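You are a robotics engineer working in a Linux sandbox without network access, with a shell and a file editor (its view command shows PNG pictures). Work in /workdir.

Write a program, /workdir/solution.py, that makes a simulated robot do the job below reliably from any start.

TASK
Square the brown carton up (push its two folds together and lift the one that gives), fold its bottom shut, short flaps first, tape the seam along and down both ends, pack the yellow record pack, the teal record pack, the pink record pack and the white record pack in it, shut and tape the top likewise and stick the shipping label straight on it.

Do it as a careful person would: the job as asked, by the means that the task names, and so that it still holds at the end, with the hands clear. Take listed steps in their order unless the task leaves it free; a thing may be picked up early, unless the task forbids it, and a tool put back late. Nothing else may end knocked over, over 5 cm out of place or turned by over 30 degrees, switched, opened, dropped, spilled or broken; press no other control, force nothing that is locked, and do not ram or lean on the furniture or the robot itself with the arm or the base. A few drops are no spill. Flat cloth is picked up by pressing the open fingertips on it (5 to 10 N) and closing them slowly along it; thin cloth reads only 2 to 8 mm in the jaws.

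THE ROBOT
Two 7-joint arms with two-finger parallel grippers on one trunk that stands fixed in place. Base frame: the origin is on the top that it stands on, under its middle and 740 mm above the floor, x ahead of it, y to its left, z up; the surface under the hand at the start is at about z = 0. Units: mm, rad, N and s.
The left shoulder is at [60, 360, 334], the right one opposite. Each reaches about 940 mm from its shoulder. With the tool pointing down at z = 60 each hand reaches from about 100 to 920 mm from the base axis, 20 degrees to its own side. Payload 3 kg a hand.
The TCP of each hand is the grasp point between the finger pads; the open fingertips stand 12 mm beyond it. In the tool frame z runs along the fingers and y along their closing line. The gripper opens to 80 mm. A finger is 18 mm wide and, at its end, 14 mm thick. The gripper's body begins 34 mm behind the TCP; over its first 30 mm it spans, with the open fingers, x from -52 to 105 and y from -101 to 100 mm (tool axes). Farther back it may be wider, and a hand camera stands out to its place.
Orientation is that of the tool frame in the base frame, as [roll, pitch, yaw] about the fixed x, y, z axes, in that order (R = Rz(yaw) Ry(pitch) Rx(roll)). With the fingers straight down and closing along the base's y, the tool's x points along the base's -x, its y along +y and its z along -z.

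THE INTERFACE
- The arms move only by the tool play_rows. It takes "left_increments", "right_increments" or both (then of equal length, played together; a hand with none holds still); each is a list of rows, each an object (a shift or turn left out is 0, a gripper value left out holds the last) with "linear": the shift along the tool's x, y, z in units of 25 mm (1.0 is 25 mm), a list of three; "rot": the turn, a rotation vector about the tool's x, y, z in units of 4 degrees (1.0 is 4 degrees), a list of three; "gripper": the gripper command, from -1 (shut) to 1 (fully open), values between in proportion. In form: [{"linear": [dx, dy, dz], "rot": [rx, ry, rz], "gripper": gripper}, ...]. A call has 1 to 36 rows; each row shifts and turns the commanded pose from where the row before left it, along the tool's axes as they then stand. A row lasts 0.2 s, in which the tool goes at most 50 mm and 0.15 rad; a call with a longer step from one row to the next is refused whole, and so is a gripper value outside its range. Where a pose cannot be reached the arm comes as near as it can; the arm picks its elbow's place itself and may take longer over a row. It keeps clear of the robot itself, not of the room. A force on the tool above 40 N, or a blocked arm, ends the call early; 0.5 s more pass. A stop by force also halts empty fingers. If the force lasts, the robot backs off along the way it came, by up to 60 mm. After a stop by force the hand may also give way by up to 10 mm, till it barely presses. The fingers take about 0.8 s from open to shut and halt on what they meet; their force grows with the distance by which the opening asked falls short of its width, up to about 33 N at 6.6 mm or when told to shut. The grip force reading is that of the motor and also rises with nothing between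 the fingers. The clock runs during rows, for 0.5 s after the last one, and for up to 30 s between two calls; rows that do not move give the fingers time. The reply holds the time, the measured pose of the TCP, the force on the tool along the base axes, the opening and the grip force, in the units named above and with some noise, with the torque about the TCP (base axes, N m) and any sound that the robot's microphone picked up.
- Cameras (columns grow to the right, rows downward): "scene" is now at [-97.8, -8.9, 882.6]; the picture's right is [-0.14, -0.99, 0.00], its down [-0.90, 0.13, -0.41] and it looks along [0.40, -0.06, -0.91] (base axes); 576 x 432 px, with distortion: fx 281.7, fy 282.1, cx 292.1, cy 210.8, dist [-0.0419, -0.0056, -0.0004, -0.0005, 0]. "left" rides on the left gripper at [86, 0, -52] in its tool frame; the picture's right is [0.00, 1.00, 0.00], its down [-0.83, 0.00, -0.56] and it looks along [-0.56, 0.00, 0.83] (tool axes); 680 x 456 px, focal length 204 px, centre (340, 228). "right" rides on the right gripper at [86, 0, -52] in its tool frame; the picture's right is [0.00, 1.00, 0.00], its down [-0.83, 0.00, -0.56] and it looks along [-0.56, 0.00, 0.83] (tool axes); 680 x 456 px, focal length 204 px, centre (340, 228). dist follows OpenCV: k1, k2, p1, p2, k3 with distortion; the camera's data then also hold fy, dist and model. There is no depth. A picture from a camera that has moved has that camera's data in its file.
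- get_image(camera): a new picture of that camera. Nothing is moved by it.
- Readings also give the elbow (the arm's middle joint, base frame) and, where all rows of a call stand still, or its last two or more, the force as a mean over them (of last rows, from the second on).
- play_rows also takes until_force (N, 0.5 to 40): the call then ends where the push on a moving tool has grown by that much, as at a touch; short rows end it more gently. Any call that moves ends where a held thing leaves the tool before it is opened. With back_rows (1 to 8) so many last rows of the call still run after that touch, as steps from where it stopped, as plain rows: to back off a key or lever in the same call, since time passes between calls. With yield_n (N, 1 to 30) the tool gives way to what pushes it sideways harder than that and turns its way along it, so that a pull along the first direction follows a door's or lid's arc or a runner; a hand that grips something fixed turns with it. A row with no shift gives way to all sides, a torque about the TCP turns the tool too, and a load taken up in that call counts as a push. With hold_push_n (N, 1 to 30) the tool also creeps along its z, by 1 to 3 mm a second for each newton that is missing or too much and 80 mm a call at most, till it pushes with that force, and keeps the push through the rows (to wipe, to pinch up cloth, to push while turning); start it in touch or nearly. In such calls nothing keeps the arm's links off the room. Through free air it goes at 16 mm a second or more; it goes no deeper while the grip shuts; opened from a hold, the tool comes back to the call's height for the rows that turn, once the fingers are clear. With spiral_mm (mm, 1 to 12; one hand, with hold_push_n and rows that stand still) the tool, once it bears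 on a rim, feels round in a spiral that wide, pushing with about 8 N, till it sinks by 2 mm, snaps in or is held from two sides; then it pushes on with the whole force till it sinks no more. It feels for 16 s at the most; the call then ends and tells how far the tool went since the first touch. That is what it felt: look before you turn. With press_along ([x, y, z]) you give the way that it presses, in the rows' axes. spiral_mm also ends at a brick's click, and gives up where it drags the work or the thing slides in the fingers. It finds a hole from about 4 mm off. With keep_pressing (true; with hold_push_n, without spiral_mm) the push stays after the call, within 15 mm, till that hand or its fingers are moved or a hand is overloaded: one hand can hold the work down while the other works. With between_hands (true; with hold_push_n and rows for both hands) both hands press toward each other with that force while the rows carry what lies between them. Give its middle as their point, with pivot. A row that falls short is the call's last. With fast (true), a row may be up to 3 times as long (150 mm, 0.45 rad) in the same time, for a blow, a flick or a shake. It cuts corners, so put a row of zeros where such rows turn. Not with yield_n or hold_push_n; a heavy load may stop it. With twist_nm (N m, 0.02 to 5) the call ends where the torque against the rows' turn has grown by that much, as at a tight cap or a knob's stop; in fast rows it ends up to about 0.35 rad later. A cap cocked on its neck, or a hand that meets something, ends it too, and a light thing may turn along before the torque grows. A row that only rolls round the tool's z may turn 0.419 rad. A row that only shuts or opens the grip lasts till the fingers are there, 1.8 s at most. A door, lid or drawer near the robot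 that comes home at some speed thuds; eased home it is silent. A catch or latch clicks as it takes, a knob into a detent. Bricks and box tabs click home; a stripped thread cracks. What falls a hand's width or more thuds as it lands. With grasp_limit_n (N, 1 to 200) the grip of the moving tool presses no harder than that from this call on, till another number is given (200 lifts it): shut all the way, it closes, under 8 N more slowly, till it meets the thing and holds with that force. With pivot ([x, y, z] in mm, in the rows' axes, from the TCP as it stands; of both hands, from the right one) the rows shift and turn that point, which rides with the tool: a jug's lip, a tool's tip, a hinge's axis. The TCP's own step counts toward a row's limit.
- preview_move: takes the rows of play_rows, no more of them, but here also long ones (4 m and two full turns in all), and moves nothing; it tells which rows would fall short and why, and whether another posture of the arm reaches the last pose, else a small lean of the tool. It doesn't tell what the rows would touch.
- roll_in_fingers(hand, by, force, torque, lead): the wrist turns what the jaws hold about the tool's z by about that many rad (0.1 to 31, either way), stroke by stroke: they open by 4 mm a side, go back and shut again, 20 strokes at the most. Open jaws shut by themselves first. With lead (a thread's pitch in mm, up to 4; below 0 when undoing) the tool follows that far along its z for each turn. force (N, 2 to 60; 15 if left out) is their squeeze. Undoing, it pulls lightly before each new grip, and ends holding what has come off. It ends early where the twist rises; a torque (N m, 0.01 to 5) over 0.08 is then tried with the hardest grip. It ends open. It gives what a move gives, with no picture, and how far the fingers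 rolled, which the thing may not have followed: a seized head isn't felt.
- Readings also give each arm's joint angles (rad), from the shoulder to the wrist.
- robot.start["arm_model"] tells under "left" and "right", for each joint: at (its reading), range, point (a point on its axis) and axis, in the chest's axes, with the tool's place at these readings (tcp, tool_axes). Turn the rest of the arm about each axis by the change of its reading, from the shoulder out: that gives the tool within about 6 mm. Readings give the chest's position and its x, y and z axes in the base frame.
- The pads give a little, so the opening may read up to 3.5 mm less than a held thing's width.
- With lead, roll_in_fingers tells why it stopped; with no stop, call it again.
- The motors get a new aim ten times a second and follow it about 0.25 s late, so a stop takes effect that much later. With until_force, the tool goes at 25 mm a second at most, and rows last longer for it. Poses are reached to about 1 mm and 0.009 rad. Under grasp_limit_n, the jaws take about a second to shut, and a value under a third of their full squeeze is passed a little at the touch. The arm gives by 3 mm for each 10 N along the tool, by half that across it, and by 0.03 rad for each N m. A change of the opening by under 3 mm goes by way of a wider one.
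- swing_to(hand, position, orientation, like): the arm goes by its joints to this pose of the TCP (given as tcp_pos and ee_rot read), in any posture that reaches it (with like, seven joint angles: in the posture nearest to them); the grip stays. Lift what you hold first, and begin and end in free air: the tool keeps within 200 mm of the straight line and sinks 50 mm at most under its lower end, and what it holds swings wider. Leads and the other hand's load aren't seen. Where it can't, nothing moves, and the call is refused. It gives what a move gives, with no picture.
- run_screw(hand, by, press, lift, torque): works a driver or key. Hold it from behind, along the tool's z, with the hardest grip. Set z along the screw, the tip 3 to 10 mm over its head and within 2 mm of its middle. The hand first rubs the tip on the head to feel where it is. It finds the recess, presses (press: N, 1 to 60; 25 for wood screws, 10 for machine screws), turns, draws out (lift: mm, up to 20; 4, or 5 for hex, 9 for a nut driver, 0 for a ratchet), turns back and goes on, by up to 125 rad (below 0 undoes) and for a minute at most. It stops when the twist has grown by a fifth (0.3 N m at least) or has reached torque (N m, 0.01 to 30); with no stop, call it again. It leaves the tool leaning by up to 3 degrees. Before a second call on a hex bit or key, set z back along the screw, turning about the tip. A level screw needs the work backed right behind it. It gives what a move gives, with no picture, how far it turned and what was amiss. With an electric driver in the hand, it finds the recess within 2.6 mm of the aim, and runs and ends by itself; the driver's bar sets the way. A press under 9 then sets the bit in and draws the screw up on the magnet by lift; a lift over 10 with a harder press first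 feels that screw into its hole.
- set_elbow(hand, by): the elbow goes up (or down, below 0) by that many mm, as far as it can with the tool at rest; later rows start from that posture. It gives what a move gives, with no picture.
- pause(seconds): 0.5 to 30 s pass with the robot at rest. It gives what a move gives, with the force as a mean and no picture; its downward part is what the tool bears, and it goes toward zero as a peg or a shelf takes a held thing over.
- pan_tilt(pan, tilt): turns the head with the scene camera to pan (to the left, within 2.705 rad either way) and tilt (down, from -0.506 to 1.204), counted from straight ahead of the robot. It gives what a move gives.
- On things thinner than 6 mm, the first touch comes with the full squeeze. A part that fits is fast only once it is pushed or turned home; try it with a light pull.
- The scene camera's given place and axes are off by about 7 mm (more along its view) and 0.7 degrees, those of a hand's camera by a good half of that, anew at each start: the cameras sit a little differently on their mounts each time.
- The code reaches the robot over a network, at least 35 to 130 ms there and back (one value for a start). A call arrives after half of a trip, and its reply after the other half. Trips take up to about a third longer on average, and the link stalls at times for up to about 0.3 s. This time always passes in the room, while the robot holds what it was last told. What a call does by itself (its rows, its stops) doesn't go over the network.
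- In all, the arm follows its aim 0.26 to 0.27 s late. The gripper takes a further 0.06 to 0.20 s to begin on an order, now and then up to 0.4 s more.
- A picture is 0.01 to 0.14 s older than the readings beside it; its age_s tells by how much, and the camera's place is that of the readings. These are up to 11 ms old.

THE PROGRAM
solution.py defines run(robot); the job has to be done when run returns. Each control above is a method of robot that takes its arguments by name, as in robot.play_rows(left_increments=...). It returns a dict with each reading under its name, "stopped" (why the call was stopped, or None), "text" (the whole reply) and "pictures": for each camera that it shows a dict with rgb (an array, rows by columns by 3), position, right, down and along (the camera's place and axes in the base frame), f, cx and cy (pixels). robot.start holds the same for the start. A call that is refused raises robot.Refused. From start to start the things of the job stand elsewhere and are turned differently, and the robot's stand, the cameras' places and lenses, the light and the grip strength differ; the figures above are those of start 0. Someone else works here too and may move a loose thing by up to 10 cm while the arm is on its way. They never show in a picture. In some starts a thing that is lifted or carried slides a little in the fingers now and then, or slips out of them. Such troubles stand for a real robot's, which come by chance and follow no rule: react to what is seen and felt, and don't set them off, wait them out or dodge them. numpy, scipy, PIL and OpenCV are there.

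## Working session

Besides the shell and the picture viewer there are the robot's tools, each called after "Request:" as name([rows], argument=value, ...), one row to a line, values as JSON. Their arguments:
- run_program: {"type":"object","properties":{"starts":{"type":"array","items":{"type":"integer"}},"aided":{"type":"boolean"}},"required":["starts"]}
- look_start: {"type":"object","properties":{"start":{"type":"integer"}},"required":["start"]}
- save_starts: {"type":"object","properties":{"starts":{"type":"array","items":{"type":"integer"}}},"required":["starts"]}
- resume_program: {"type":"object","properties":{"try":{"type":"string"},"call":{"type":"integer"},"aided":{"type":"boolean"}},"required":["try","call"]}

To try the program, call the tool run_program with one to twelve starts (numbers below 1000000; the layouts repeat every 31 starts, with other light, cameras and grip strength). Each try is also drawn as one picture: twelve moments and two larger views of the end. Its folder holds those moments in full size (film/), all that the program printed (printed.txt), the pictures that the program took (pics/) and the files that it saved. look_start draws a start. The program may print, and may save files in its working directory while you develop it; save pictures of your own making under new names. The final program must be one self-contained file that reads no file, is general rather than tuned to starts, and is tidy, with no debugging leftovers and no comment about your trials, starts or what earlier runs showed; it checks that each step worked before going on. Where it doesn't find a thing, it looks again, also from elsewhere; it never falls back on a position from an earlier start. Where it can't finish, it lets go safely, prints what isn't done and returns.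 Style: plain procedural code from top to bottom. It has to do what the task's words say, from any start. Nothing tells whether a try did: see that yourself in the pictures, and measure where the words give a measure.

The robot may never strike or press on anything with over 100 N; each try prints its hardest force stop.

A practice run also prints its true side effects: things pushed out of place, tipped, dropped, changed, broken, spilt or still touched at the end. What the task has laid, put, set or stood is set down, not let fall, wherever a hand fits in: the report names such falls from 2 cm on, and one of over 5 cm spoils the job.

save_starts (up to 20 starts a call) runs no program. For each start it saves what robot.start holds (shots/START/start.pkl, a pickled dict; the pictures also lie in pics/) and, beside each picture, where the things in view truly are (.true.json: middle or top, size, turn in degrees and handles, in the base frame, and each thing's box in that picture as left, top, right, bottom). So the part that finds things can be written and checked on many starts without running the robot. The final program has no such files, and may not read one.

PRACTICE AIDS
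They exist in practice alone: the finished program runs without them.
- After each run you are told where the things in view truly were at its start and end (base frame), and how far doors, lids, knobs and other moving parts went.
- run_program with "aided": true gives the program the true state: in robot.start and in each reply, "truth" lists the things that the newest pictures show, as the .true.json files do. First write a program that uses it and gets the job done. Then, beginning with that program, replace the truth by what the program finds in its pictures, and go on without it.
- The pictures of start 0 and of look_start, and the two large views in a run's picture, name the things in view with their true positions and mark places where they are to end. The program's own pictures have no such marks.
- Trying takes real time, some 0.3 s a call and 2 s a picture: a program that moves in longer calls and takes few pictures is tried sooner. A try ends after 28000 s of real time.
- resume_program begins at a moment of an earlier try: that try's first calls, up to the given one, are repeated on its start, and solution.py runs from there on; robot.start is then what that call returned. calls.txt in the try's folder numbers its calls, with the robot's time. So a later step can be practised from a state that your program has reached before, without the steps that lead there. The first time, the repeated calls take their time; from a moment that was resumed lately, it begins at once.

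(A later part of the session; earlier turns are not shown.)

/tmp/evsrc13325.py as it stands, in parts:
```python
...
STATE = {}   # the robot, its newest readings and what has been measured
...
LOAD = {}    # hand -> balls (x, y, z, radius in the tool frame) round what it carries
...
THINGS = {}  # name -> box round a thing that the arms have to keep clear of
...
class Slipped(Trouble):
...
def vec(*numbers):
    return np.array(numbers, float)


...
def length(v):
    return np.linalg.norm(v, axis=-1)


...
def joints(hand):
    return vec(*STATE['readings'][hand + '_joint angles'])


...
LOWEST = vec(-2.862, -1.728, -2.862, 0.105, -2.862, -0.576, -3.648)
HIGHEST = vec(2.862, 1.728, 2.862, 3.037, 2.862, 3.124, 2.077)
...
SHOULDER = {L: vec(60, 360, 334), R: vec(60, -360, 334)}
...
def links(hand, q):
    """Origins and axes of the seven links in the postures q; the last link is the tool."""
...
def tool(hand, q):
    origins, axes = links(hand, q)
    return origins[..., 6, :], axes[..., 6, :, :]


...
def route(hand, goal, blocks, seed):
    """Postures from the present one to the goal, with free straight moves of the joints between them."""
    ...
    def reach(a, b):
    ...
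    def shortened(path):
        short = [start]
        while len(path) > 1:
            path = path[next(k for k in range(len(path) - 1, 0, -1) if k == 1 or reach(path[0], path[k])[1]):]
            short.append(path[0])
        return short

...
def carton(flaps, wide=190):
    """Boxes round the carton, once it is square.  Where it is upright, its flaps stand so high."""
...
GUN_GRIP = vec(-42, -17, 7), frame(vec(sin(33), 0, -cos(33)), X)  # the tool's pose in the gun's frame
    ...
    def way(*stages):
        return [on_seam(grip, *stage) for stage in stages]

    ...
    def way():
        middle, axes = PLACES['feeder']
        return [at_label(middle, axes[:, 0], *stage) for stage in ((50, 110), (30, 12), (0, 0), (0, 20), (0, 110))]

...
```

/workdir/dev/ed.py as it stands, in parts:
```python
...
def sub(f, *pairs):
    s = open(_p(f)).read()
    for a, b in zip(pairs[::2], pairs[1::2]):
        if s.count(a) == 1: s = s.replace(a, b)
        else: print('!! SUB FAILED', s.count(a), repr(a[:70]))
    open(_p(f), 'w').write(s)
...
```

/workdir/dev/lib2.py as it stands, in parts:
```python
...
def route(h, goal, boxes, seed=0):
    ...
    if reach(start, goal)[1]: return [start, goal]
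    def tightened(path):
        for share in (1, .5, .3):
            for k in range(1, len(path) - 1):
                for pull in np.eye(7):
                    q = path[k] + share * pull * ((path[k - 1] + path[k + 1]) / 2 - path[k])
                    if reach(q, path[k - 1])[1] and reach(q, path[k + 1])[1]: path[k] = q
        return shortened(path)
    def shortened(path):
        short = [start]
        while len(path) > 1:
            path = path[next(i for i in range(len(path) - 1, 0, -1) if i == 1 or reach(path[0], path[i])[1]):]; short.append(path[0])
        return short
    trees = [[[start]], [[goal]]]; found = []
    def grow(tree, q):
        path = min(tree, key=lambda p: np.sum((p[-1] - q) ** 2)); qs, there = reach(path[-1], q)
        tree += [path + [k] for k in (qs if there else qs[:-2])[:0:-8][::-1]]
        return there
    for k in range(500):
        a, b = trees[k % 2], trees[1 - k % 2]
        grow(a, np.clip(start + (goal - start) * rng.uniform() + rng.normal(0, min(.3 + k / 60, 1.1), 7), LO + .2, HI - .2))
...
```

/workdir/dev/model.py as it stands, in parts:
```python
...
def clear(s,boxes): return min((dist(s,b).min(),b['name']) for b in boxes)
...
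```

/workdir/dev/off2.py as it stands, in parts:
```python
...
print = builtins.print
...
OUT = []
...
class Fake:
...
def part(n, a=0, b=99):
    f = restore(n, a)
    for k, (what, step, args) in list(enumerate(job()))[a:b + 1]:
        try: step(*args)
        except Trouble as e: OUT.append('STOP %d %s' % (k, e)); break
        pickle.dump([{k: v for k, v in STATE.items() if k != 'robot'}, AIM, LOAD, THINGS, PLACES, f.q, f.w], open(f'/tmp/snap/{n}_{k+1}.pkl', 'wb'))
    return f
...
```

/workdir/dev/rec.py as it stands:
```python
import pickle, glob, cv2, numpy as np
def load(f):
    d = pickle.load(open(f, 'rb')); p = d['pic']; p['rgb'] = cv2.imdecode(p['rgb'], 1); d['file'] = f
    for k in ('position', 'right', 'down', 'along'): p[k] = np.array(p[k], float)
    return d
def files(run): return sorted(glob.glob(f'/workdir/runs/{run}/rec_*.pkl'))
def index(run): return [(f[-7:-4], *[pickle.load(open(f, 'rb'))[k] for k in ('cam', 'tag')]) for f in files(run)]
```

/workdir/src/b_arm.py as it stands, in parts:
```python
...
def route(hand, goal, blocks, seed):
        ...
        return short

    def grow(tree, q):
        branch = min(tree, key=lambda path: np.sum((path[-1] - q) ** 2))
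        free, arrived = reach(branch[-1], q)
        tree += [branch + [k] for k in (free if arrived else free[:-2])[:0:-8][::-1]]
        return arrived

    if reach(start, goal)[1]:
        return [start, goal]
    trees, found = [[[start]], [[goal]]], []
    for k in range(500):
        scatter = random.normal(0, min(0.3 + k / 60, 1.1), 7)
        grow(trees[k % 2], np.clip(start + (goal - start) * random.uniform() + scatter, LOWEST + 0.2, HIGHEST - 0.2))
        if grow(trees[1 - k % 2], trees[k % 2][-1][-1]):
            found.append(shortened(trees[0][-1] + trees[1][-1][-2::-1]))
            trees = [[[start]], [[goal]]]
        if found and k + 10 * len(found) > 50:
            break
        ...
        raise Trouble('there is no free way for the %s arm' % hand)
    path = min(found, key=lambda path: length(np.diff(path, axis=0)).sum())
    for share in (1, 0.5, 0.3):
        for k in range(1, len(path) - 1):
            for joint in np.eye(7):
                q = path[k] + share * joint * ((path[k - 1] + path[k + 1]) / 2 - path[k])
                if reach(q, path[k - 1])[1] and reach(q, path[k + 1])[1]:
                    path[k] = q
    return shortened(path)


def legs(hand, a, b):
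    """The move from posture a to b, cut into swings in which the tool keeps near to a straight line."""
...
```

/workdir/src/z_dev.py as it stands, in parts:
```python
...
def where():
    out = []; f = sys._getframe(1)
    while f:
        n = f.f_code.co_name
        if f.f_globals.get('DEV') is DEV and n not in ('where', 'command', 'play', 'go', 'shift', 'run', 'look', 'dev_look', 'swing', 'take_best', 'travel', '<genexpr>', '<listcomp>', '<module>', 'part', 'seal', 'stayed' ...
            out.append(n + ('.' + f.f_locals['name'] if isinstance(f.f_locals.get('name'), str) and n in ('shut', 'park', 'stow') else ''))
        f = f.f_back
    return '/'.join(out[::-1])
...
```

```bash
cd /workdir/dev
cat all.sh mk.sh; cat fake.py; cat ../src/c_truth.py; cat lim.py; ls *.py | tr '\n' ' '
```

```text
#!/bin/bash
# all.sh a-b [starts]: offline check of job steps a..b (0 survey,1-4 park,5 square,6 stand,7 seal,8 gun,9 turn,10 splay,11-18 stow+check,19 seal,20 gun,21 label,22 check)
cd /workdir/dev; export OMP_NUM_THREADS=1; r=$1; shift; S=(${@:-$(seq 0 25)}); h=$((${#S[@]}/2))
python3 off2.py $r ${S[@]:0:$h} > /tmp/o1.txt 2>&1 & python3 off2.py $r ${S[@]:$h} > /tmp/o2.txt 2>&1; wait; cat /tmp/o1.txt /tmp/o2.txt | cut -c1-260
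#!/bin/bash
# mk.sh truth|see|final [extra file]
cd /workdir/src
case $1 in truth) cat a_base.py b_arm.py c_truth.py d_job.py z_dev.py $2;; see) cat a_base.py b_arm.py c_see.py d_job.py z_dev.py $2;; final) cat a_base.py b_arm.py c_see.py d_job.py;; esac > ../solution.py
python3 -m py_compile ../solution.py && wc -l ../solution.py
class Fake:
    """Kinematic stand-in for the robot, for offline checks."""
    class Refused(Exception): pass
    def __init__(s, n):
        r = pickle.load(open(f'/workdir/shots/{n%31}/start.pkl', 'rb')); s.q = {h: np.array(r[h + '_joint angles']) for h in (L, R)}; s.w = {L: 80., R: 80.}; s.t = 0; s.hist = []
        s.start = s.reply(); s.worst = {}
    def reply(s):
        r = dict(time_s=s.t, stopped=None)
        for h in (L, R):
            O, M = chain(h, s.q[h]); r.update({h + '_tcp_pos': O[6], h + '_ee_rot': Rot.from_matrix(M[6]).as_euler('xyz'), h + '_ft_force': [0, 0, 0], h + '_wrist_torque': [0, 0, 0], h + '_width': s.w[h], h + '_joint angles': s.q[h]})
        return r
    def check(s):
        B = {h: balls(h, s.q[h], s.w[h]) for h in (L, R)}; v = {'arms': apart(*B[L], *B[R])}
        for h in (L, R):
            c, r = B[h]; v['lim' + h[0]] = np.minimum(s.q[h] - LO, HI - s.q[h]).min() * 100; v['own' + h[0]] = apart(c[:NW], r[:NW], c[-10:], r[-10:])
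            for b in room(): v[h[0] + ':' + b['name']] = gap(c[NF:-4], r[NF:-4], b).min()
        ld = S['load'].get(R)
        if ld is not None:
            p, Q = tool(R, s.q[R]); c = p + ld[:, :3] @ Q.T
            if ld is PACKLOAD: v['30-tilt'] = 30 - np.degrees(np.arccos(min(1, -Q[2, 2])))
            for b in room():
                if b['name'] != 'table': v['load:' + b['name']] = gap(c, ld[:, 3], b).min() + 8
            v['load:L'] = apart(c, ld[:, 3], *B[L])
        for k in v: s.worst[k] = min(s.worst.get(k, 1e9), v[k])
    def report(s):
        out = ' '.join('%s=%.0f' % kv for kv in s.worst.items() if kv[1] < 15); s.worst = {}; return out
    def play_rows(s, **kw):
        hs = [h for h in (L, R) if h + '_increments' in kw]; P = {}
        for h in hs: O, M = chain(h, s.q[h]); P[h] = O[6], M[6]
        for k in range(len(kw[hs[0] + '_increments'])):
            for h in hs:
                row = kw[h + '_increments'][k]; p, Q = P[h]; g = .5 if 'until_force' in kw else 1
                new = p + Q @ vec(*row['linear']) * 25, Q @ Rot.from_rotvec(np.radians(vec(*row['rot']) * 4)).as_matrix()
                s.q[h] = trace(h, s.q[h], [P[h], new])[-1, 0]; P[h] = new
                if 'gripper' in row: s.w[h] = 40 * row['gripper'] + 40
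            s.t += .2
            if k % 2 == 0: s.check()
        s.t += .6; s.check(); s.hist.append((dict(s.q), room())); return s.reply()
    def swing_to(s, hand, position, orientation, like):
        for q in np.linspace(s.q[hand], like, 9)[1:]: s.q[hand] = q; s.check()
        s.t += 2.5; s.hist.append((dict(s.q), room())); return s.reply()
    def set_elbow(s, hand, by):
        h = hand; p, Q = tool(h, s.q[h])
        for _ in range(60):
            qs = ik(h, p, Q, n=600, margin=.05); qs = qs[np.abs(qs - s.q[h]).max(1) < .25]
            if len(qs): s.q[h] = qs[np.argmax(chain(h, qs)[0][:, 3, 2])]
        s.t += 3; s.check(); return s.reply()
    def pause(s, seconds): return s.reply()
    def get_image(s, camera): return {'pictures': {camera: None}}
def fake(n):
    f = Fake(n); init(f); load(n); S['load'] = {}; return f
def quiet():
    global log
    log = lambda *a: None
_t = open('/workdir/src/c_see.py').read(); exec(_t)
def look(*cameras): return [None for c in cameras]
def see_fingers(v): pass
def see_table(v): STATE['table'] = vec(*DEV['table'], 0); THINGS['wall'] = box(STATE['table'] + vec(50, 650, 300), (100, 3000, 1500))
def see(name, views, anywhere=False):
    if name in PLACES: note(name, PLACES[name]); return True
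    t = DEV['truth'][dict(leaflet='leaflet', gun='red tape gun', carton='brown carton inside', feeder='shipping label').get(name, name + ' record pack')]; Q = rot(Z, t['yaw']); c = vec(*t.get('centre', t.get('top'))[:2], LIES[name][0])
    note(name, dict(leaflet=(c - 21.4 * Q[:, 1], Q), carton=(c + Q @ vec(90, 96.5, 0), Q), feeder=(c, rot(Z, -90) @ Q)).get(name, (c, Q))); return True
def see_lying(v): return True
def see_upright(v): return True
def see_held(n, grip, margin=0): return grip
def see_label(v, m, f, held): return m, 0
def share_of(*a): return 1
import sys; A=sys.argv[1:]; sys.argv=["x"]
exec(open('/workdir/dev/off2.py').read())
_c=Fake.check
W={}
def check(s):
    _c(s)
    for h in (L,R):
        sl=np.minimum(s.q[h]-LOWEST,HIGHEST-s.q[h]); k=(where()[-30:],h,int(sl.argmin())+1)
        if sl.min()<W.get(k,(0.06,))[0]: W[k]=round(sl.min(),2),s.q[h].round(1),tool(h,s.q[h])[0].round()
Fake.check=check
for n in A[1:]:
    W.clear(); f=part(int(n),*map(int,A[0].split('-'))); print(n,OUT,corner()[:2],{k:round(v[0]) for k,v in f.worst.items() if v[0]<HUSH.get(k[1],99)})
    for k,v in W.items(): print('   ',*k,*v)
blame.py cg.py e1.py ed.py ev.py fake.py fv.py gun.py gv.py hv.py jumps.py kin.py lib1.py lib2.py lim.py mkres.py model.py mont.py off.py off2.py opt1.py opt2.py opt3.py opt4.py opt5.py opt6.py opt7.py r25.py rec.py rp.py s1.py s2.py s3.py s4.py s5.py s6.py s7.py shares.py show.py sv.py t1.py t2.py t3.py t4.py t5.py t6.py uv.py vis.py why.py world.py 
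```

```bash
cd /workdir/dev; cat off2.py; cat ed.py; ls /tmp/snap | wc -l; grep -n "def draw" -A16 model.py | cut -c1-220
```

```text
import json, sys, builtins
sys.path.insert(0, '/workdir/dev')
for _f in ('a_base', 'b_arm', 'c_truth', 'd_job', 'z_dev'): exec(compile(open('/workdir/src/%s.py' % _f).read(), '/workdir/src/%s.py' % _f, 'exec'))
print = builtins.print
GUNS = {0:(154,-582,10),1:(142,-627,-3),2:(222,-617,6),3:(198,-688,13),4:(216,-628,12),5:(165,-617,-7),6:(148,-583,-19),7:(108,-598,-2),8:(167,-594,7),9:(142,-557,-1),10:(163,-579,14),11:(175,-669,0),21:(150,-660,0),25:(158,-598,-2),12:(204,-643,-2),13:(226,-593,0),14:(145,-534,9),15:(138,-606,-20),16:(251,-610,1),17:(150,-646,-8),18:(153,-514,-2),19:(149,-540,-6),20:(180,-508,-4),23:(135,-638,-7)}
OUT = []
def log(*a):
    if 'COST' in str(a[0]) and float(a[0].split()[1]) > .8: OUT.append('%s:c%s' % (a[1], a[0].split()[1]))
    elif 'Traceback' in str(a[0]) or 'Error' in str(a[0]): print(*a)
class Fake:
    class Refused(Exception): pass
    def __init__(s, n):
        r = pickle.load(open(f'/workdir/shots/{n%31}/start.pkl', 'rb')); s.q = {h: np.array(r[h + '_joint angles']) for h in (L, R)}; s.w = {L: 80., R: 80.}; s.t = 0; s.worst = {}
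        s.start = s.reply()
        s.start['truth'] = [t for c in ['scene','left','right'] for t in json.load(open(f'/workdir/shots/{n%31}/pics/000_{c}.true.json'))['things']]
        g = GUNS.get(n, GUNS[25]); s.start['truth'].append(dict(name='red tape gun', centre=[*g[:2], 29], yaw=g[2]))
    def reply(s, stopped=None):
        r = dict(time_s=s.t, stopped=stopped, heard='rip, snap'); w = where()
        for h in (L, R):
            p, Q = tool(h, s.q[h]); wd = s.w[h] or (30 if 'take_pack' in w else 22 if 'take_gun' in w else 0)
            fz = 5 if 'label' in w else 9.5 if h == L else (0 if 'tape' in w and p[2] < STATE['rim'][0][2] + 150 else 5)
            r.update({h + '_tcp_pos': p, h + '_ee_rot': Rotation.from_matrix(Q).as_euler('xyz'), h + '_ft_force': [0, -8 * SIGN[h], fz], h + '_width': wd, h + '_joint angles': s.q[h]})
        return r
    def check(s):
        body = BODY.copy(); B = {}; v = {}
        for h in (L, R):
            body[:6, 2] = BODY[:6, 2] - np.sign(BODY[:6, 2]) * (40 - s.w[h] / 2); B[h] = c, r = balls(h, s.q[h], body)
            v['lim' + h[0]] = np.minimum(s.q[h] - LOWEST, HIGHEST - s.q[h]).min() * 200; v['own' + h[0]] = apart(c[:30], r[:30], c[-10:], r[-10:])
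            for n, b in [*zip(('post', 'foot', 'bracket', 'table'), FIXED), *THINGS.items()]: v[h[0] + '-' + n] = gap(c[6:-4], r[6:-4], b).min()
        v['arms'] = apart(*B[L], *B[R])
        if R in LOAD:
            ld = LOAD[R]; p, Q = tool(R, s.q[R]); c = p + ld[:, :3] @ Q.T
            for n, b in [('post', FIXED[0]), *THINGS.items()]: v['load-' + n] = gap(c, ld[:, 3], b).min() + 12
            if 'lay_label' not in where(): v['load-L'] = apart(c, ld[:, 3], *B[L]) + 8
        w = where().split('/')[0]
        for k in v:
            if v[k] < s.worst.get((w, k), (7,))[0]: s.worst[w, k] = v[k], dict(s.q), room()
    def play_rows(s, **kw):
        hs = [h for h in (L, R) if h + '_increments' in kw]; P = {h: tool(h, s.q[h]) for h in hs}; n = len(kw[hs[0] + '_increments'])
        for k in range(n if 'until_force' not in kw else int(n * (.5 if len(hs) == 2 else .65))):
            for h in hs:
                row = kw[h + '_increments'][k]; p, Q = P[h]
                new = p + Q @ vec(*row['linear']) * 25, Q @ Rotation.from_rotvec(np.radians(vec(*row['rot']) * 4)).as_matrix()
                s.q[h] = trace(h, s.q[h], [P[h], new])[-1, 0]; P[h] = new
                if 'gripper' in row: s.w[h] = 40 * row['gripper'] + 40
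            s.t += .2
            if k % 3 == 0: s.check()
        s.t += .6; s.check(); return s.reply("row's line" if 'until_force' in kw else None)
    def swing_to(s, hand, position, orientation, like):
        for q in np.linspace(s.q[hand], like, 7)[1:]: s.q[hand] = q; s.check()
        s.t += 2.5; return s.reply()
    def set_elbow(s, hand, by):
        qs = postures(hand, tool(hand, s.q[hand]))
        for _ in range(60):
            near = qs[np.abs(qs - s.q[hand]).max(1) < .3]
            if len(near): s.q[hand] = near[np.argmax(links(hand, near)[0][:, 3, 2])]
        s.t += 3; s.check(); return s.reply()
    def get_image(s, camera): return {'pictures': {camera: None}}
def fake(n):
    for d in (STATE, AIM, LOAD, THINGS, PLACES, DEV['truth'], OUT): d.clear()
    DEV['fake'] = 1; DEV['table'] = json.load(open('/workdir/dev/tables.json'))[str(n)]; return Fake(n)
def views(items, out='/tmp/m.png', vs=((0, 90), (20, 25), (180, 15)), sc=.42):
    from model import draw
    cv2.imwrite(out, np.vstack([np.hstack([draw([np.column_stack(balls(h, q)) for h, q in qs.items()], [dict(c=b['centre'], h=b['half'], Q=b['axes'], name='', col=(120,160,200) if b['half'][1] < 700 else (200,220,230)) for b in boxes if b['half'][2] < 400], az, el, c=(250, -50, 250), sc=sc, size=(500, 380)) for az, el in vs]) for qs, boxes in items]))

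import os
os.makedirs('/tmp/snap', exist_ok=True)
_src = open('/workdir/src/b_arm.py').read(); _s = _src[_src.index('def strain'):_src.index('def ranked')].replace('def strain', 'def parts')
exec(_s[:_s.index('    return (np.exp')] + '    return dict(palm=palm, slack=slack*100, arm=arm, own=own, stretch=stretch*100, inward=inward)\n')
def restore(n, a):
    f = fake(n); keep(f.start); STATE.update(robot=f, readings=f.start); AIM.update({h: measured(h) for h in (L, R)})
    if a:
        ds = pickle.load(open(f'/tmp/snap/{n}_{a}.pkl', 'rb')); f.q, f.w = ds[5:]
        for d, v in zip((STATE, AIM, LOAD, THINGS, PLACES), ds): d.update(v)
    return f
def part(n, a=0, b=99):
    f = restore(n, a)
    for k, (what, step, args) in list(enumerate(job()))[a:b + 1]:
        try: step(*args)
        except Trouble as e: OUT.append('STOP %d %s' % (k, e)); break
        pickle.dump([{k: v for k, v in STATE.items() if k != 'robot'}, AIM, LOAD, THINGS, PLACES, f.q, f.w], open(f'/tmp/snap/{n}_{k+1}.pkl', 'wb'))
    return f
HUSH = {'l-table': 4, 'r-gun': 3}
if __name__ == '__main__' and sys.argv[0].endswith('off2.py'):
    a, b = map(int, sys.argv[1].split('-'))
    for n in map(int, sys.argv[2:]):
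        t = time.time()
        try: f = part(n, a, b)
        except FileNotFoundError: continue
        w = ['%s:%s=%d' % (*k, v[0]) for k, v in f.worst.items() if v[0] < HUSH.get(k[1], 99)]
        if w or OUT: print(n, 't%d cpu%d' % (f.t, time.time() - t), *OUT, '|', *w, flush=True)
import re
def _p(f): return f if f.startswith('/') else '/workdir/src/' + f + '.py'
def sub(f, *pairs):
    s = open(_p(f)).read()
    for a, b in zip(pairs[::2], pairs[1::2]):
        if s.count(a) == 1: s = s.replace(a, b)
        else: print('!! SUB FAILED', s.count(a), repr(a[:70]))
    open(_p(f), 'w').write(s)
def fn(f, new, name=None):
    s = open(_p(f)).read(); new = new.strip('\n'); name = name or re.match(r'def (\w+)', new)[1]; m0 = re.search(r'^def %s\(' % name, s, re.M)
    if not m0: return print('!! FN FAILED', name)
    a = m0.start(); m = re.search(r'\n+(?=\S)|\n*\Z', s[a:]); open(_p(f), 'w').write(s[:a] + new + s[a + (m.start() if new else m.end()):])
650
64:def draw(spheres,boxes,az=0,el=90,c=(250,-150,200),sc=.5,size=(560,460)):
65-    al=Rz(az)@vec(cos(el),0,-sin(el)); rt=Rz(az)@-Y; dn=np.cross(al,rt); M=np.array([rt,dn,al]); W,H=size
66-    im=np.full((H,W,3),255.); zb=np.full((H,W),1e9); gx,gy=np.meshgrid((np.arange(W)-W/2)/sc,(np.arange(H)-H/2)/sc)
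67-    for b in boxes:
68-        if b['col'] is None: continue
69-        o=(np.array(c)-b['c']+gx[...,None]*rt+gy[...,None]*dn)@b['Q']; d=al@b['Q']; d=np.where(abs(d)<1e-9,1e-9,d)
70-        t1=(-np.sign(d)*b['h']-o)/d; t2=(np.sign(d)*b['h']-o)/d; t=t1.max(-1); m=(t<t2.min(-1))&(t<zb)
71-        sh=.55+.45*abs(unit(vec(-.3,.5,.9))@b['Q']); zb[m]=t[m]; im[m]=sh[t1.argmax(-1)[m]][:,None]*np.array(b['col'])
72-    for k,S_ in enumerate(spheres):
73-        for s in S_:
74-            x,y,z=M@(s[:3]-c); r=s[3]; sl=np.s_[max(0,int((y-r)*sc+H/2)):max(0,int((y+r)*sc+H/2)+2),max(0,int((x-r)*sc+W/2)):max(0,int((x+r)*sc+W/2)+2)]
75-            e=r*r-(gx[sl]-x)**2-(gy[sl]-y)**2; hh=np.sqrt(np.maximum(e,0)); m=(e>0)&(z-hh<zb[sl]); zb[sl][m]=(z-hh)[m]
76-            im[sl][m]=(.4+.6*hh[m]/r)[:,None]*np.array([(255,190,170),(170,190,255),(60,60,230)][k%3])
77-    return im.astype(np.uint8)
```

```bash
cd /workdir/dev; grep -h "see#[0-9]* gun" ../runs/*start{117,86,55}/log.txt 2>/dev/null | head -1; python - <<'E'
from ed import *
sub('/workdir/dev/off2.py', "23:(135,-638,-7)}", "23:(135,-638,-7),22:(161,-616,14)}")
E
cat > gp.py <<'E'
"""gp.py starts: plots the gun's carrying paths (top and side) -> /tmp/m.png"""
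import sys; A=sys.argv[1:]; sys.argv=["x"]
exec(open('/workdir/dev/off2.py').read())
_c=Fake.check; P=[]
def check(s):
    _c(s)
    if 'held' in STATE and STATE['held'][0]=='gun':
        p,Q=tool(R,s.q[R]); P.append(p+Q@((vec(29,-5,0)-GUN_GRIP[0])@GUN_GRIP[1]))
Fake.check=check
ims=[]
for n in A:
    im=np.full((520,480,3),255,np.uint8); T=lambda p:(int(140-.3*p[1]),int(220-.3*p[0])); S=lambda p:(int(140-.3*p[1]),int(510-.3*p[2])); out=[]
    for k,col in ((7,(255,0,0)),(8,(255,160,0)),(19,(0,0,255)),(20,(0,160,255)),(24,(0,150,0))):
        P.clear(); f=part(int(n),k,k); out.append('%d:%.1fm %s'%(k,length(np.diff(P,axis=0)).sum()/1000,' '.join(OUT)))
        for a,b in zip(P,P[1:]): cv2.line(im,T(a),T(b),col,1); cv2.line(im,S(a),S(b),col,1)
        if k==7:
            c=STATE['table']; cv2.rectangle(im,T(c),T(c+vec(-700,1300,0)),(0,0,0)); cv2.circle(im,T(SHOULDER[R]),18,(0,0,0))
            for b in [b for m,b in THINGS.items() if m!='wall']+carton(0):
                C=b['centre']+(np.array([(i,j,l) for i in(-1,1) for j in(-1,1) for l in(-1,1)])*b['half'])@b['axes'].T
                for F in (T,S): cv2.polylines(im,[cv2.convexHull(np.array([F(c) for c in C]))],True,(150,150,150))
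    print(n,*out); cv2.putText(im,n,(5,15),0,.5,(0,0,0)); ims.append(im)
while len(ims)%3: ims.append(ims[0]*0)
cv2.imwrite('/tmp/m.png',np.vstack([np.hstack(ims[k:k+3]) for k in range(0,len(ims),3)]))
E
time OMP_NUM_THREADS=1 python gp.py 25 7 20
```

```text
    see#10 gun [ 279. -602.] 6 sh56 [ -21. -422.    6.]
25 7:3.1m  8:1.6m  19:3.0m  20:0.8m  24:0.9m 
7 7:2.9m  8:1.2m  19:3.0m shut/hop_both:c1.02 20:0.8m  24:0.6m 
20 7:2.4m tape/take_gun/hop:c1.64 8:1.6m put_gun_back/lay_gun/hop:c1.19 19:2.0m tape/take_gun/hop:c1.32 20:0.8m  24:0.6m put_gun_back/lay_gun/hop:c1.12
real	0m48.212s
user	0m46.130s
sys	0m1.894s
```

View /tmp/m.png

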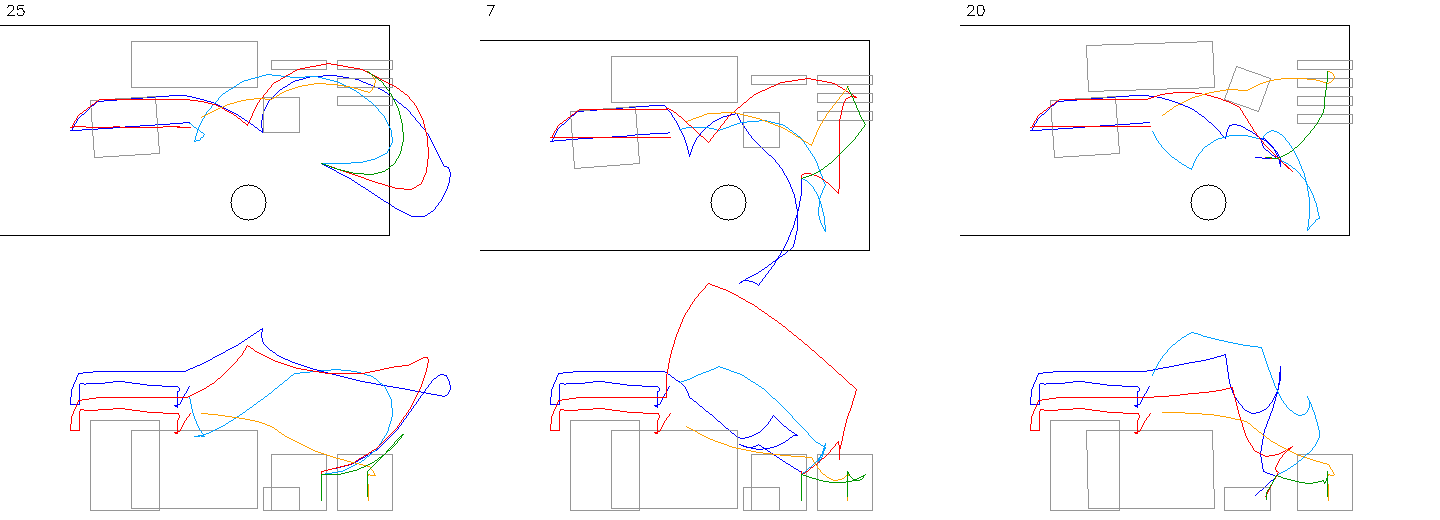

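```bash
cd /workdir/dev; cat > /tmp/t.py <<'E'
import sys; A=sys.argv[1:]; sys.argv=["x"]
exec(open('/workdir/dev/off2.py').read())
_tr=travel
def travel(h,g,work=()):
    if h==R and ('gun' in where() or 'tape' in where()): print('  ',where()[-24:],'load' if R in LOAD else '    ',joints(R).round(1),'->',g.round(1),tool(R,g)[0].round(),'elb',links(R,g)[0][3].round())
    _tr(h,g,work)
for n in A:
    print(n)
    for k in (7,8,19,20,24): part(int(n),k,k)
E
OMP_NUM_THREADS=1 python /tmp/t.py 25 3 | sed 's/  */ /g'
```

```text
25
 tape/take_gun/hop [ 0.5 -0.4 -0.3 2.5 0.9 1.4 -2.1] -> [ 0.1 -0.8 -1.9 2.6 2.6 -0.4 -1.2] [ 115. -614. 91.] elb [-171. -470. 537.]
 tape load [-0. -0.8 -1.7 2.7 2.7 -0.5 -1.3] -> [-1.3 0.6 2. 1.7 -0. 2.1 -2.4] [ 401. -173. 528.] elb [ 180. -483. 612.]
 put_gun_back/lay_gun/hop load [-1.5 1. 1.9 2.2 0.2 1.9 -2.7] -> [ 0. -0.8 -1.7 2.6 2.7 -0.5 -1.3] [ 115. -614. 126.] elb [-167. -446. 553.]
 tape/take_gun/hop [ 0.4 -0.3 -0.2 2.6 1. 1.3 -2.3] -> [ 0.1 -0.8 -1.9 2.6 2.6 -0.4 -1.2] [ 115. -614. 91.] elb [-171. -470. 537.]
 tape load [-0. -0.8 -1.7 2.7 2.7 -0.5 -1.3] -> [-1.4 0.7 2. 2.1 -0.1 1.8 -2.4] [ 385. -178. 439.] elb [ 164. -523. 598.]
 ut_gun_aside/lay_gun/hop load [-1.6 1. 1.8 2.4 0.1 1.7 -2.8] -> [-2.3 1.1 1.2 2.3 -1.3 0.4 -3.4] [ 425. -772. 126.] elb [ -79. -633. 449.]
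 ack/lay_gun/take_gun/hop [ 0.2 -0.3 -1.6 2.1 -0.3 1.1 -0.6] -> [-0.4 0.4 -0.5 2.3 1.5 0.6 1. ] [ 425. -772. 106.] elb [ 222. -468. 596.]
 put_gun_back/lay_gun/hop load [-0.4 0.3 -0.5 2.3 1.4 0.6 1.1] -> [ 0. -0.8 -1.7 2.6 2.7 -0.5 -1.3] [ 115. -614. 126.] elb [-167. -446. 553.]
3
 tape/take_gun/hop [ 0.5 -0.4 -0.3 2.5 0.9 1.4 -2.1] -> [-0.5 0.2 -0.9 2.7 1.2 0.8 0.5] [ 161. -714. 91.] elb [ 125. -470. 635.]
 tape load [-0.4 -0.1 -1.1 2.7 0.8 0.7 0.8] -> [-1.3 0.6 2. 1.7 -0. 2.1 -2.4] [ 401. -173. 528.] elb [ 180. -483. 612.]
 put_gun_back/lay_gun/hop load [-1.5 1. 1.9 2.2 0.2 1.9 -2.7] -> [ 0.1 0.3 -1.6 2.7 1.2 1. 0.5] [ 161. -714. 126.] elb [ 176. -428. 632.]
 tape/take_gun/hop [ 0.4 -0.3 -0.2 2.6 1. 1.3 -2.3] -> [-0.5 0.2 -0.9 2.7 1.2 0.8 0.5] [ 161. -714. 91.] elb [ 125. -470. 635.]
 tape load [-0.4 -0.1 -1.1 2.7 0.8 0.7 0.8] -> [-1.4 0.7 2. 2.1 -0.1 1.8 -2.4] [ 385. -178. 439.] elb [ 164. -523. 598.]
 ut_gun_aside/lay_gun/hop load [-1.6 1. 1.8 2.4 0.1 1.7 -2.8] -> [-0.8 0.4 -0.1 2.2 1.2 0.5 1.2] [ 425. -822. 126.] elb [ 184. -511. 595.]
 ack/lay_gun/take_gun/hop [ 0.2 -0.3 -1.6 2.1 -0.3 1.1 -0.6] -> [-0.5 0.5 -0.5 2.1 1.4 0.7 1.1] [ 425. -822. 106.] elb [ 231. -492. 579.]
 put_gun_back/lay_gun/hop load [-0.5 0.4 -0.5 2.2 1.3 0.7 1.1] -> [ 0.1 0.2 -1.6 2.7 1.1 0.9 0.6] [ 161. -714. 126.] elb [ 136. -433. 643.]
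```

```bash
cd /workdir/dev
cp -r ../src old/src_070; grep -h -E "REFUSED|MISSED" ../runs/070_*/log.txt | sed -E 's/^#[0-9]+ [0-9]+ //; s/[-0-9., ]+\]/]/' | cut -c1-130 | sort | uniq -c | sort -rn | head -20
python - <<'E'
from ed import *
sub('b_arm', '''    if reach(start, goal)[1]:
        return [start, goal]
''', '''    def tightened(path):
        """Bends the path so that a load, which might fall, goes a short and low way."""
        if hand not in LOAD:
            return path
        path = [start] + [q for a, b in zip(path, path[1:]) for q in np.linspace(a, b, int(length(b - a) / 1.5) + 2)[1:]]
        for scatter in np.linspace(0.25, 0.05, 16):
            for k in range(1, len(path) - 1):
                tries = np.vstack([path[k], np.clip(random.normal(path[k], scatter, (120, 7)), LOWEST + 0.15, HIGHEST - 0.15)])
                q = np.vstack([np.linspace(path[k - 1], tries, 5), np.linspace(tries, path[k + 1], 5)])
                p, axes = tool(hand, q)
                p = p + axes @ LOAD[hand][:, :3].mean(0)
                costs = (length(np.diff(p, axis=0)) * (1 + p[1:, :, 2] / 300) + 120 * length(np.diff(q, axis=0))).sum(0)
                path[k] = next((tries[n] for n in np.argsort(costs)[:6]
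                                if n == 0 or reach(tries[n], path[k - 1])[1] and reach(tries[n], path[k + 1])[1]), path[k])
        return path

    if reach(start, goal)[1]:
        return tightened([start, goal])
''', '''    return shortened(path)


def legs''', '''    return tightened(shortened(path))


def legs''')
E
time OMP_NUM_THREADS=1 python gp.py 25 7 20 3 0 13
```

```text
    178   REFUSED lay_label/hop_both it found no way there; nothing moved
     12   REFUSED tape it found no way there; nothing moved
      6 square/hop_both   {'MISSED': []}
      4   REFUSED put_gun_back/lay_gun/hop it found no way there; nothing moved
      3 retreat   {'MISSED': []}
      3 put_gun_aside/lay_gun/hop   {'MISSED': []}
      3   REFUSED retreat it found no way there; nothing moved
      2 put_gun_back/lay_gun/hop   {'MISSED': []}
      2   REFUSED put_gun_aside/lay_gun/hop it found no way there; nothing moved
      1 turn_over/carry/hop_both   {'MISSED': []}
      1 tape   {'MISSED': []}
      1 stow.yellow/take_pack/hop   {'MISSED': []}
      1 stow.pink/take_pack/hop  STOP stopped (right hand): the force on the tool passed its limit at 40 N (the readings are from after th
      1 splay   {'MISSED': []}
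      1 put_gun_back/lay_gun/hop  STOP stopped (right hand): the held thing left the tool; the commanded pose is now the measured one {'he
      1 park.yellow/take_pack/hop   {'MISSED': []}
      1 park.pink/take_pack/hop   {'MISSED': []}
      1 lay_label/hop_both   {'MISSED': []}
      1   REFUSED park.pink/take_pack/hop it found no way there; nothing moved
25 7:2.1m  8:0.8m  19:1.9m  20:0.7m  24:0.6m 
7 7:1.9m  8:0.7m  19:1.8m shut/hop_both:c1.02 20:0.8m  24:0.5m 
20 7:1.9m tape/take_gun/hop:c1.64 8:0.7m put_gun_back/lay_gun/hop:c1.19 19:1.8m tape/take_gun/hop:c1.32 20:0.7m  24:0.5m put_gun_back/lay_gun/hop:c1.12
3 7:1.9m  8:0.7m  19:1.8m  20:0.8m  24:0.5m 
0 7:1.8m  8:0.6m  19:1.8m  20:0.7m  24:0.6m 
13 7:2.0m  8:0.9m  19:1.8m  20:0.7m  24:0.5m 
real	1m57.054s
user	1m52.907s
sys	0m4.039s
```

View /tmp/m.png

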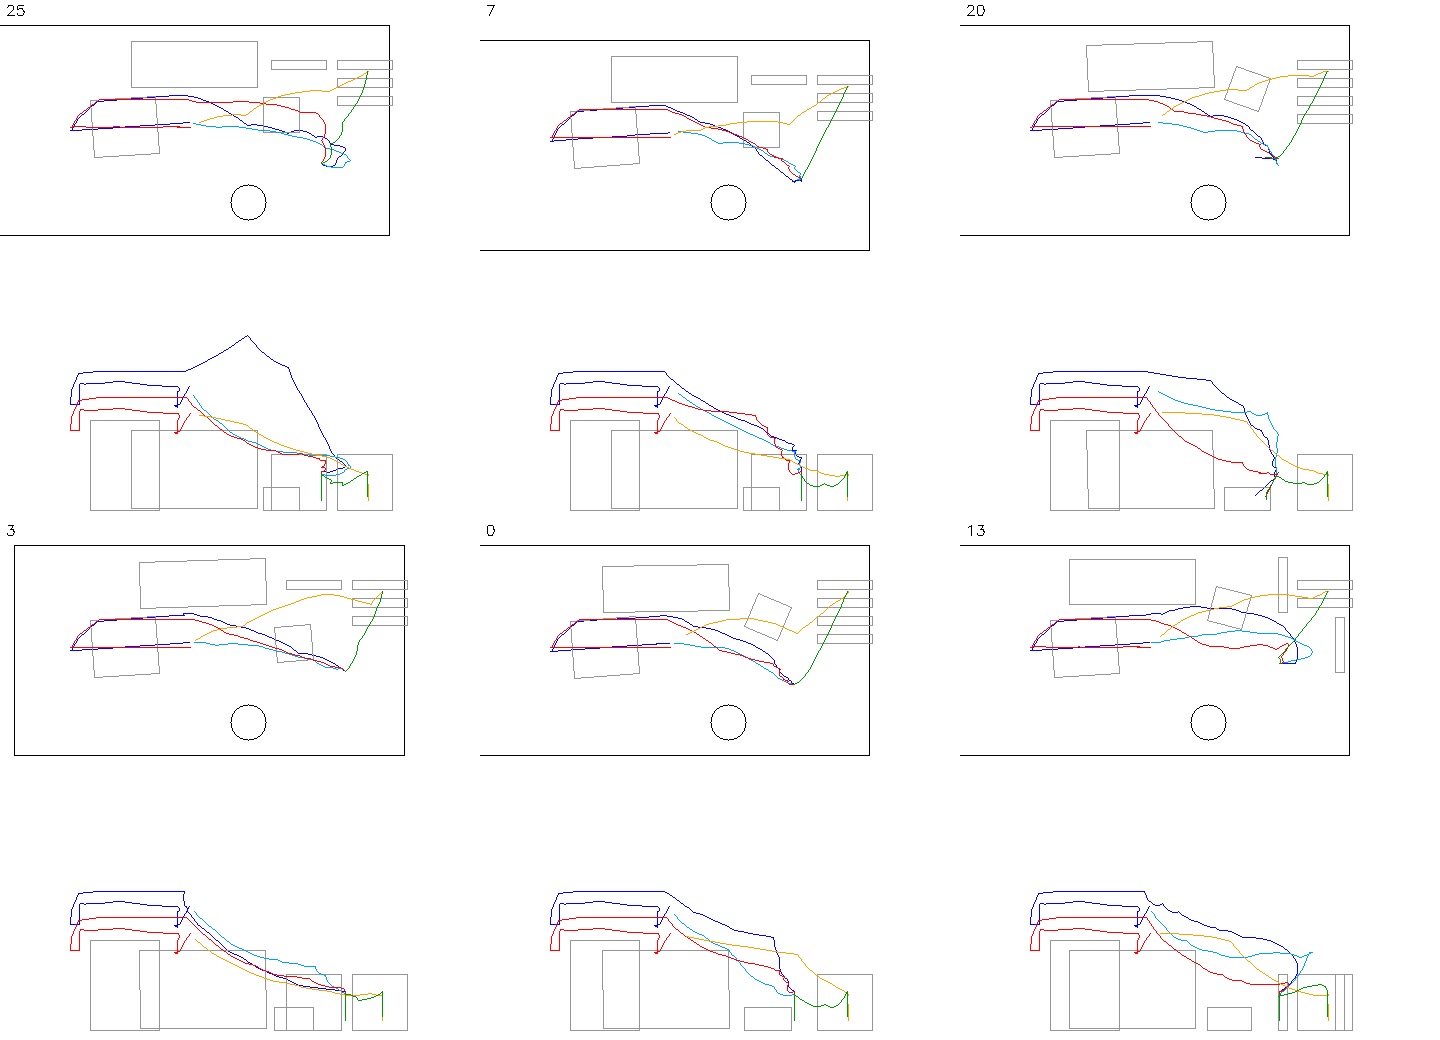

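```bash
cd /workdir/dev; grep -c "REFUSED lay_label" ../runs/070_*/log.txt | grep -v ":0"; grep -B4 -A3 "take_pack/hop  STOP" ../runs/070_*/log.txt | cut -c9-190; grep -B3 -A1 "lay_label/hop_both.*MISSED" ../runs/070_*/log.txt | cut -c9-170; grep -n -A12 PRINT ../runs/070_start58/log.txt | grep -v REFUSED | cut -c1-150 | head; python - <<'E'
from rec import *
np.set_printoptions(precision=1,suppress=True)
for run in ('58','59','60','111','74','106','115','100','117'):
    F=files('070_start'+run); last=None
    for f in F[-45:]:
        d=pickle.load(open(f,'rb'))
        if d['tag'].startswith('take_label'): last=d
        if d['tag'].startswith('lay_label'):
            print(run,np.array(last['r']['right_joint angles']),'->',np.array(d['r']['right_joint angles']),'L',np.array(d['r']['left_joint angles'])); break
E
```

```text
../runs/070_start100/log.txt:1
../runs/070_start106/log.txt:16
../runs/070_start111/log.txt:12
../runs/070_start115/log.txt:17
../runs/070_start117/log.txt:25
../runs/070_start58/log.txt:57
../runs/070_start59/log.txt:16
../runs/070_start60/log.txt:16
../runs/070_start74/log.txt:18
070_start74/log.txt-#295 606 stow.teal r(319,64,338) F(0,0,0) w39   
070_start74/log.txt-    see#297 carton [307.  51.] -89 sh31 [  0.  -0.   0.  -0.   0. -73. -69.]
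070_start74/log.txt-    share#297 teal 0.50
070_start74/log.txt-    share#297 teal 0.78
070_start74/log.txt:#298 612 stow.pink/take_pack/hop  STOP stopped (right hand): the force on the tool passed its limit at 40 N (the readings are from after the stop); t {'the right 
070_start74/log.txt-#299 615 stow.pink/take_pack/hop   {'the right wrist leant on something, up to 26 N': '', 'hardest press of base, trunk or arm so far': '96 N'}
070_start74/log.txt-#300 616 stow.pink/take_pack/hop   {'hardest press of base, trunk or arm so far': '96 N'}
070_start74/log.txt-#301 618 stow.pink/take_pack/hop   {'hardest press of base, trunk or arm so far': '96 N'}
070_start58/log.txt-#458 984 lay_label/hop_both l(318,131,287) F(0,1,1) w80   
070_start58/log.txt-  REFUSED lay_label/hop_both it found no way there; nothing moved
070_start58/log.txt-  REFUSED lay_label/hop_both it found no way there; nothing moved
070_start58/log.txt:#463 997 lay_label/hop_both   {'MISSED': [-0.4, 0.3, 0.1, 0.0, 0.3, -0.4, -0.1]}
070_start58/log.txt-  REFUSED lay_label/hop_both it found no way there; nothing moved
359:PRINT Trouble in laying it on the carton: no posture of the arms reaches there
360-#442 948 retreat r(276,-536,247) F(0,0,0) w0   
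361-#443 950 retreat l(385,452,280) F(0,-1,0) w80   
364-    see#451 carton [307.  50.] -92 sh41 [-1. -1. -0. -0. 90. 12. 90.]
365-    see#451 carton [307.  50.] -92 sh38 [ 0. -0. -0. -0. 90. 90. 90.]
366-    see#451 carton [306.  50.] -92 sh37 [-2. -1. -0. -0. 87. 12. 36.]
367-    see#451 carton [306.  50.] -92 sh22 [ -1.  -0.  -0.   0.  52. -68. -69.]
368-    see#451 carton [306.  50.] -92 sh32 [ -1.  -1.  -0.  -0.  86. -68.  36.]
369-  COST 0.58 lay_label/hop_both
58 [-2.7  1.3  1.5  2.7 -0.6  1.4 -3.3] -> [-0.6  1.3  1.8  2.  -0.7  1.7 -3.1] L [-1.7  1.   2.3  3.  -1.2  0.8  0.9]
59 [-2.7  1.3  1.5  2.7 -0.6  1.4 -3.3] -> [-0.6  1.3  1.8  2.  -0.7  1.7 -3.1] L [ 1.7 -1.3 -1.   2.9 -1.4  1.1  1. ]
60 [-2.7  1.3  1.5  2.7 -0.6  1.4 -3.3] -> [-0.6  1.3  1.8  2.  -0.7  1.7 -3.2] L [ 1.6 -1.3 -1.   2.9 -1.4  1.1  1. ]
111 [-2.6  1.4  1.5  2.7 -0.6  1.4 -3.2] -> [-0.6  1.3  1.8  2.  -0.7  1.7 -3.2] L [ 1.7 -1.3 -1.   2.9 -1.4  1.1  1. ]
74 [ 0.4 -1.5 -1.6  2.7 -0.7  1.6 -3.3] -> [ 2.6 -1.3 -1.3  2.  -0.7  1.7 -3.2] L [ 1.6 -1.2 -1.   3.  -1.4  1.1  1. ]
106 [-2.5  1.3  1.5  2.8 -0.7  1.  -3. ] -> [-0.6  1.3  1.8  2.  -0.7  1.7 -3.1] L [ 1.6 -1.3 -1.   3.  -1.3  1.1  0.9]
115 [ 0.5  0.4 -1.5  2.5  0.8  1.6  1.8] -> [-0.6  1.3  1.8  2.  -0.7  1.7 -3.1] L [ 1.6 -1.3 -1.   3.  -1.3  1.1  0.9]
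100 [ 0.8  0.6 -1.8  2.7  0.8  1.7  1.4] -> [-0.6  1.3  1.8  2.1 -0.7  1.6 -3.1] L [ 1.2 -0.4 -0.2  2.6  2.7 -0.5 -2.4]
117 [-2.7  1.4  1.5  2.8 -0.6  1.4 -3.2] -> [-0.6  1.3  1.8  2.  -0.7  1.7 -3.2] L [-1.7  1.   2.3  3.  -1.2  0.8  0.9]
```

```bash
cd /workdir/dev; grep -A8 "^#298" ../runs/070_start74/log.txt | cut -c1-420; grep -h -o "the [a-z]* [a-z ]* \(leant\|struck\|knocked\)[^']*\|hardest press[^}]*" ../runs/06[67]*/log.txt ../runs/070*/log.txt | sort | uniq -c; grep -l "hardest press" ../runs/06[67]*/log.txt ../runs/070*/log.txt; python - <<'E'
from rec import *
np.set_printoptions(precision=2,suppress=True)
for f in files('070_start74'):
    if 294<int(f[-7:-4])<310:
        d=pickle.load(open(f,'rb')); print(f[-7:-4],d['tag'],np.array(d['r']['right_joint angles']),d['r']['right_tcp_pos'])
E
sed -n 296,303p ../runs/070_start74/calls.txt; cat ../runs/070_start74/printed.txt
```

```text
#298 612 stow.pink/take_pack/hop  STOP stopped (right hand): the force on the tool passed its limit at 40 N (the readings are from after the stop); t {'the right wrist leant on something, up to 107 N': '', 'hardest press of base, trunk or arm so far': '96 N', 'MISSED': [0.7, -0.9, -0.8, 0.2, 0.3, 0.4, -0.2]}
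#299 615 stow.pink/take_pack/hop   {'the right wrist leant on something, up to 26 N': '', 'hardest press of base, trunk or arm so far': '96 N'}
#300 616 stow.pink/take_pack/hop   {'hardest press of base, trunk or arm so far': '96 N'}
#301 618 stow.pink/take_pack/hop   {'hardest press of base, trunk or arm so far': '96 N'}
    see#302 pink [ 457. -750.] 90 sh61 [-1. -0. -0.]
#303 620 stow.pink/take_pack r(458,-756,217) F(0,-1,0) w48   {'hardest press of base, trunk or arm so far': '96 N'}
    see#304 pink [ 458. -751.] 90 sh65 [ 1. -1.  0.]
#305 621 stow.pink/take_pack r(459,-755,177) F(0,0,0) w48   {'hardest press of base, trunk or arm so far': '96 N'}
#306 623 stow.pink/take_pack/grasp r(459,-756,177) F(0,0,0) w32   {'hardest press of base, trunk or arm so far': '96 N'}
    161 hardest press of base, trunk or arm so far': '96 N'
      1 hardest press of base, trunk or arm so far': '96 N', 'MISSED': [0.7, -0.9, -0.8, 0.2, 0.3, 0.4, -0.2]
      1 the left forearm leant on something, up to 5 N
      1 the left upper arm leant on something, up to 11 N
      1 the left upper arm leant on something, up to 6 N
      1 the right wrist leant on something, up to 107 N
      1 the right wrist leant on something, up to 26 N
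../runs/070_start74/log.txt
296 check_pack [-1.21  0.22  2.32  2.21 -0.33  1.13 -0.31] [319.2, 63.7, 338.4]
297 check_pack [-1.21  0.22  2.32  2.21 -0.33  1.13 -0.31] [319.2, 63.7, 338.4]
302 stow.pink/take_pack [-2.02  0.46  1.34  2.02 -0.42  1.1   1.09] [458.6, -755.7, 276.7]
304 stow.pink/take_pack [-1.92  0.53  1.21  2.07 -0.52  0.99  1.13] [457.8, -756.4, 216.9]
308 stow.pink [-1.88  0.68  2.59  2.16 -0.32  1.67  0.28] [385.3, -198.6, 491.9]
296 606.6 s get_image
297 606.8 s get_image
298 612.8 s swing_to
299 615.0 s swing_to
300 616.8 s swing_to
301 618.5 s swing_to
302 618.6 s get_image
303 620.1 s play_rows
```

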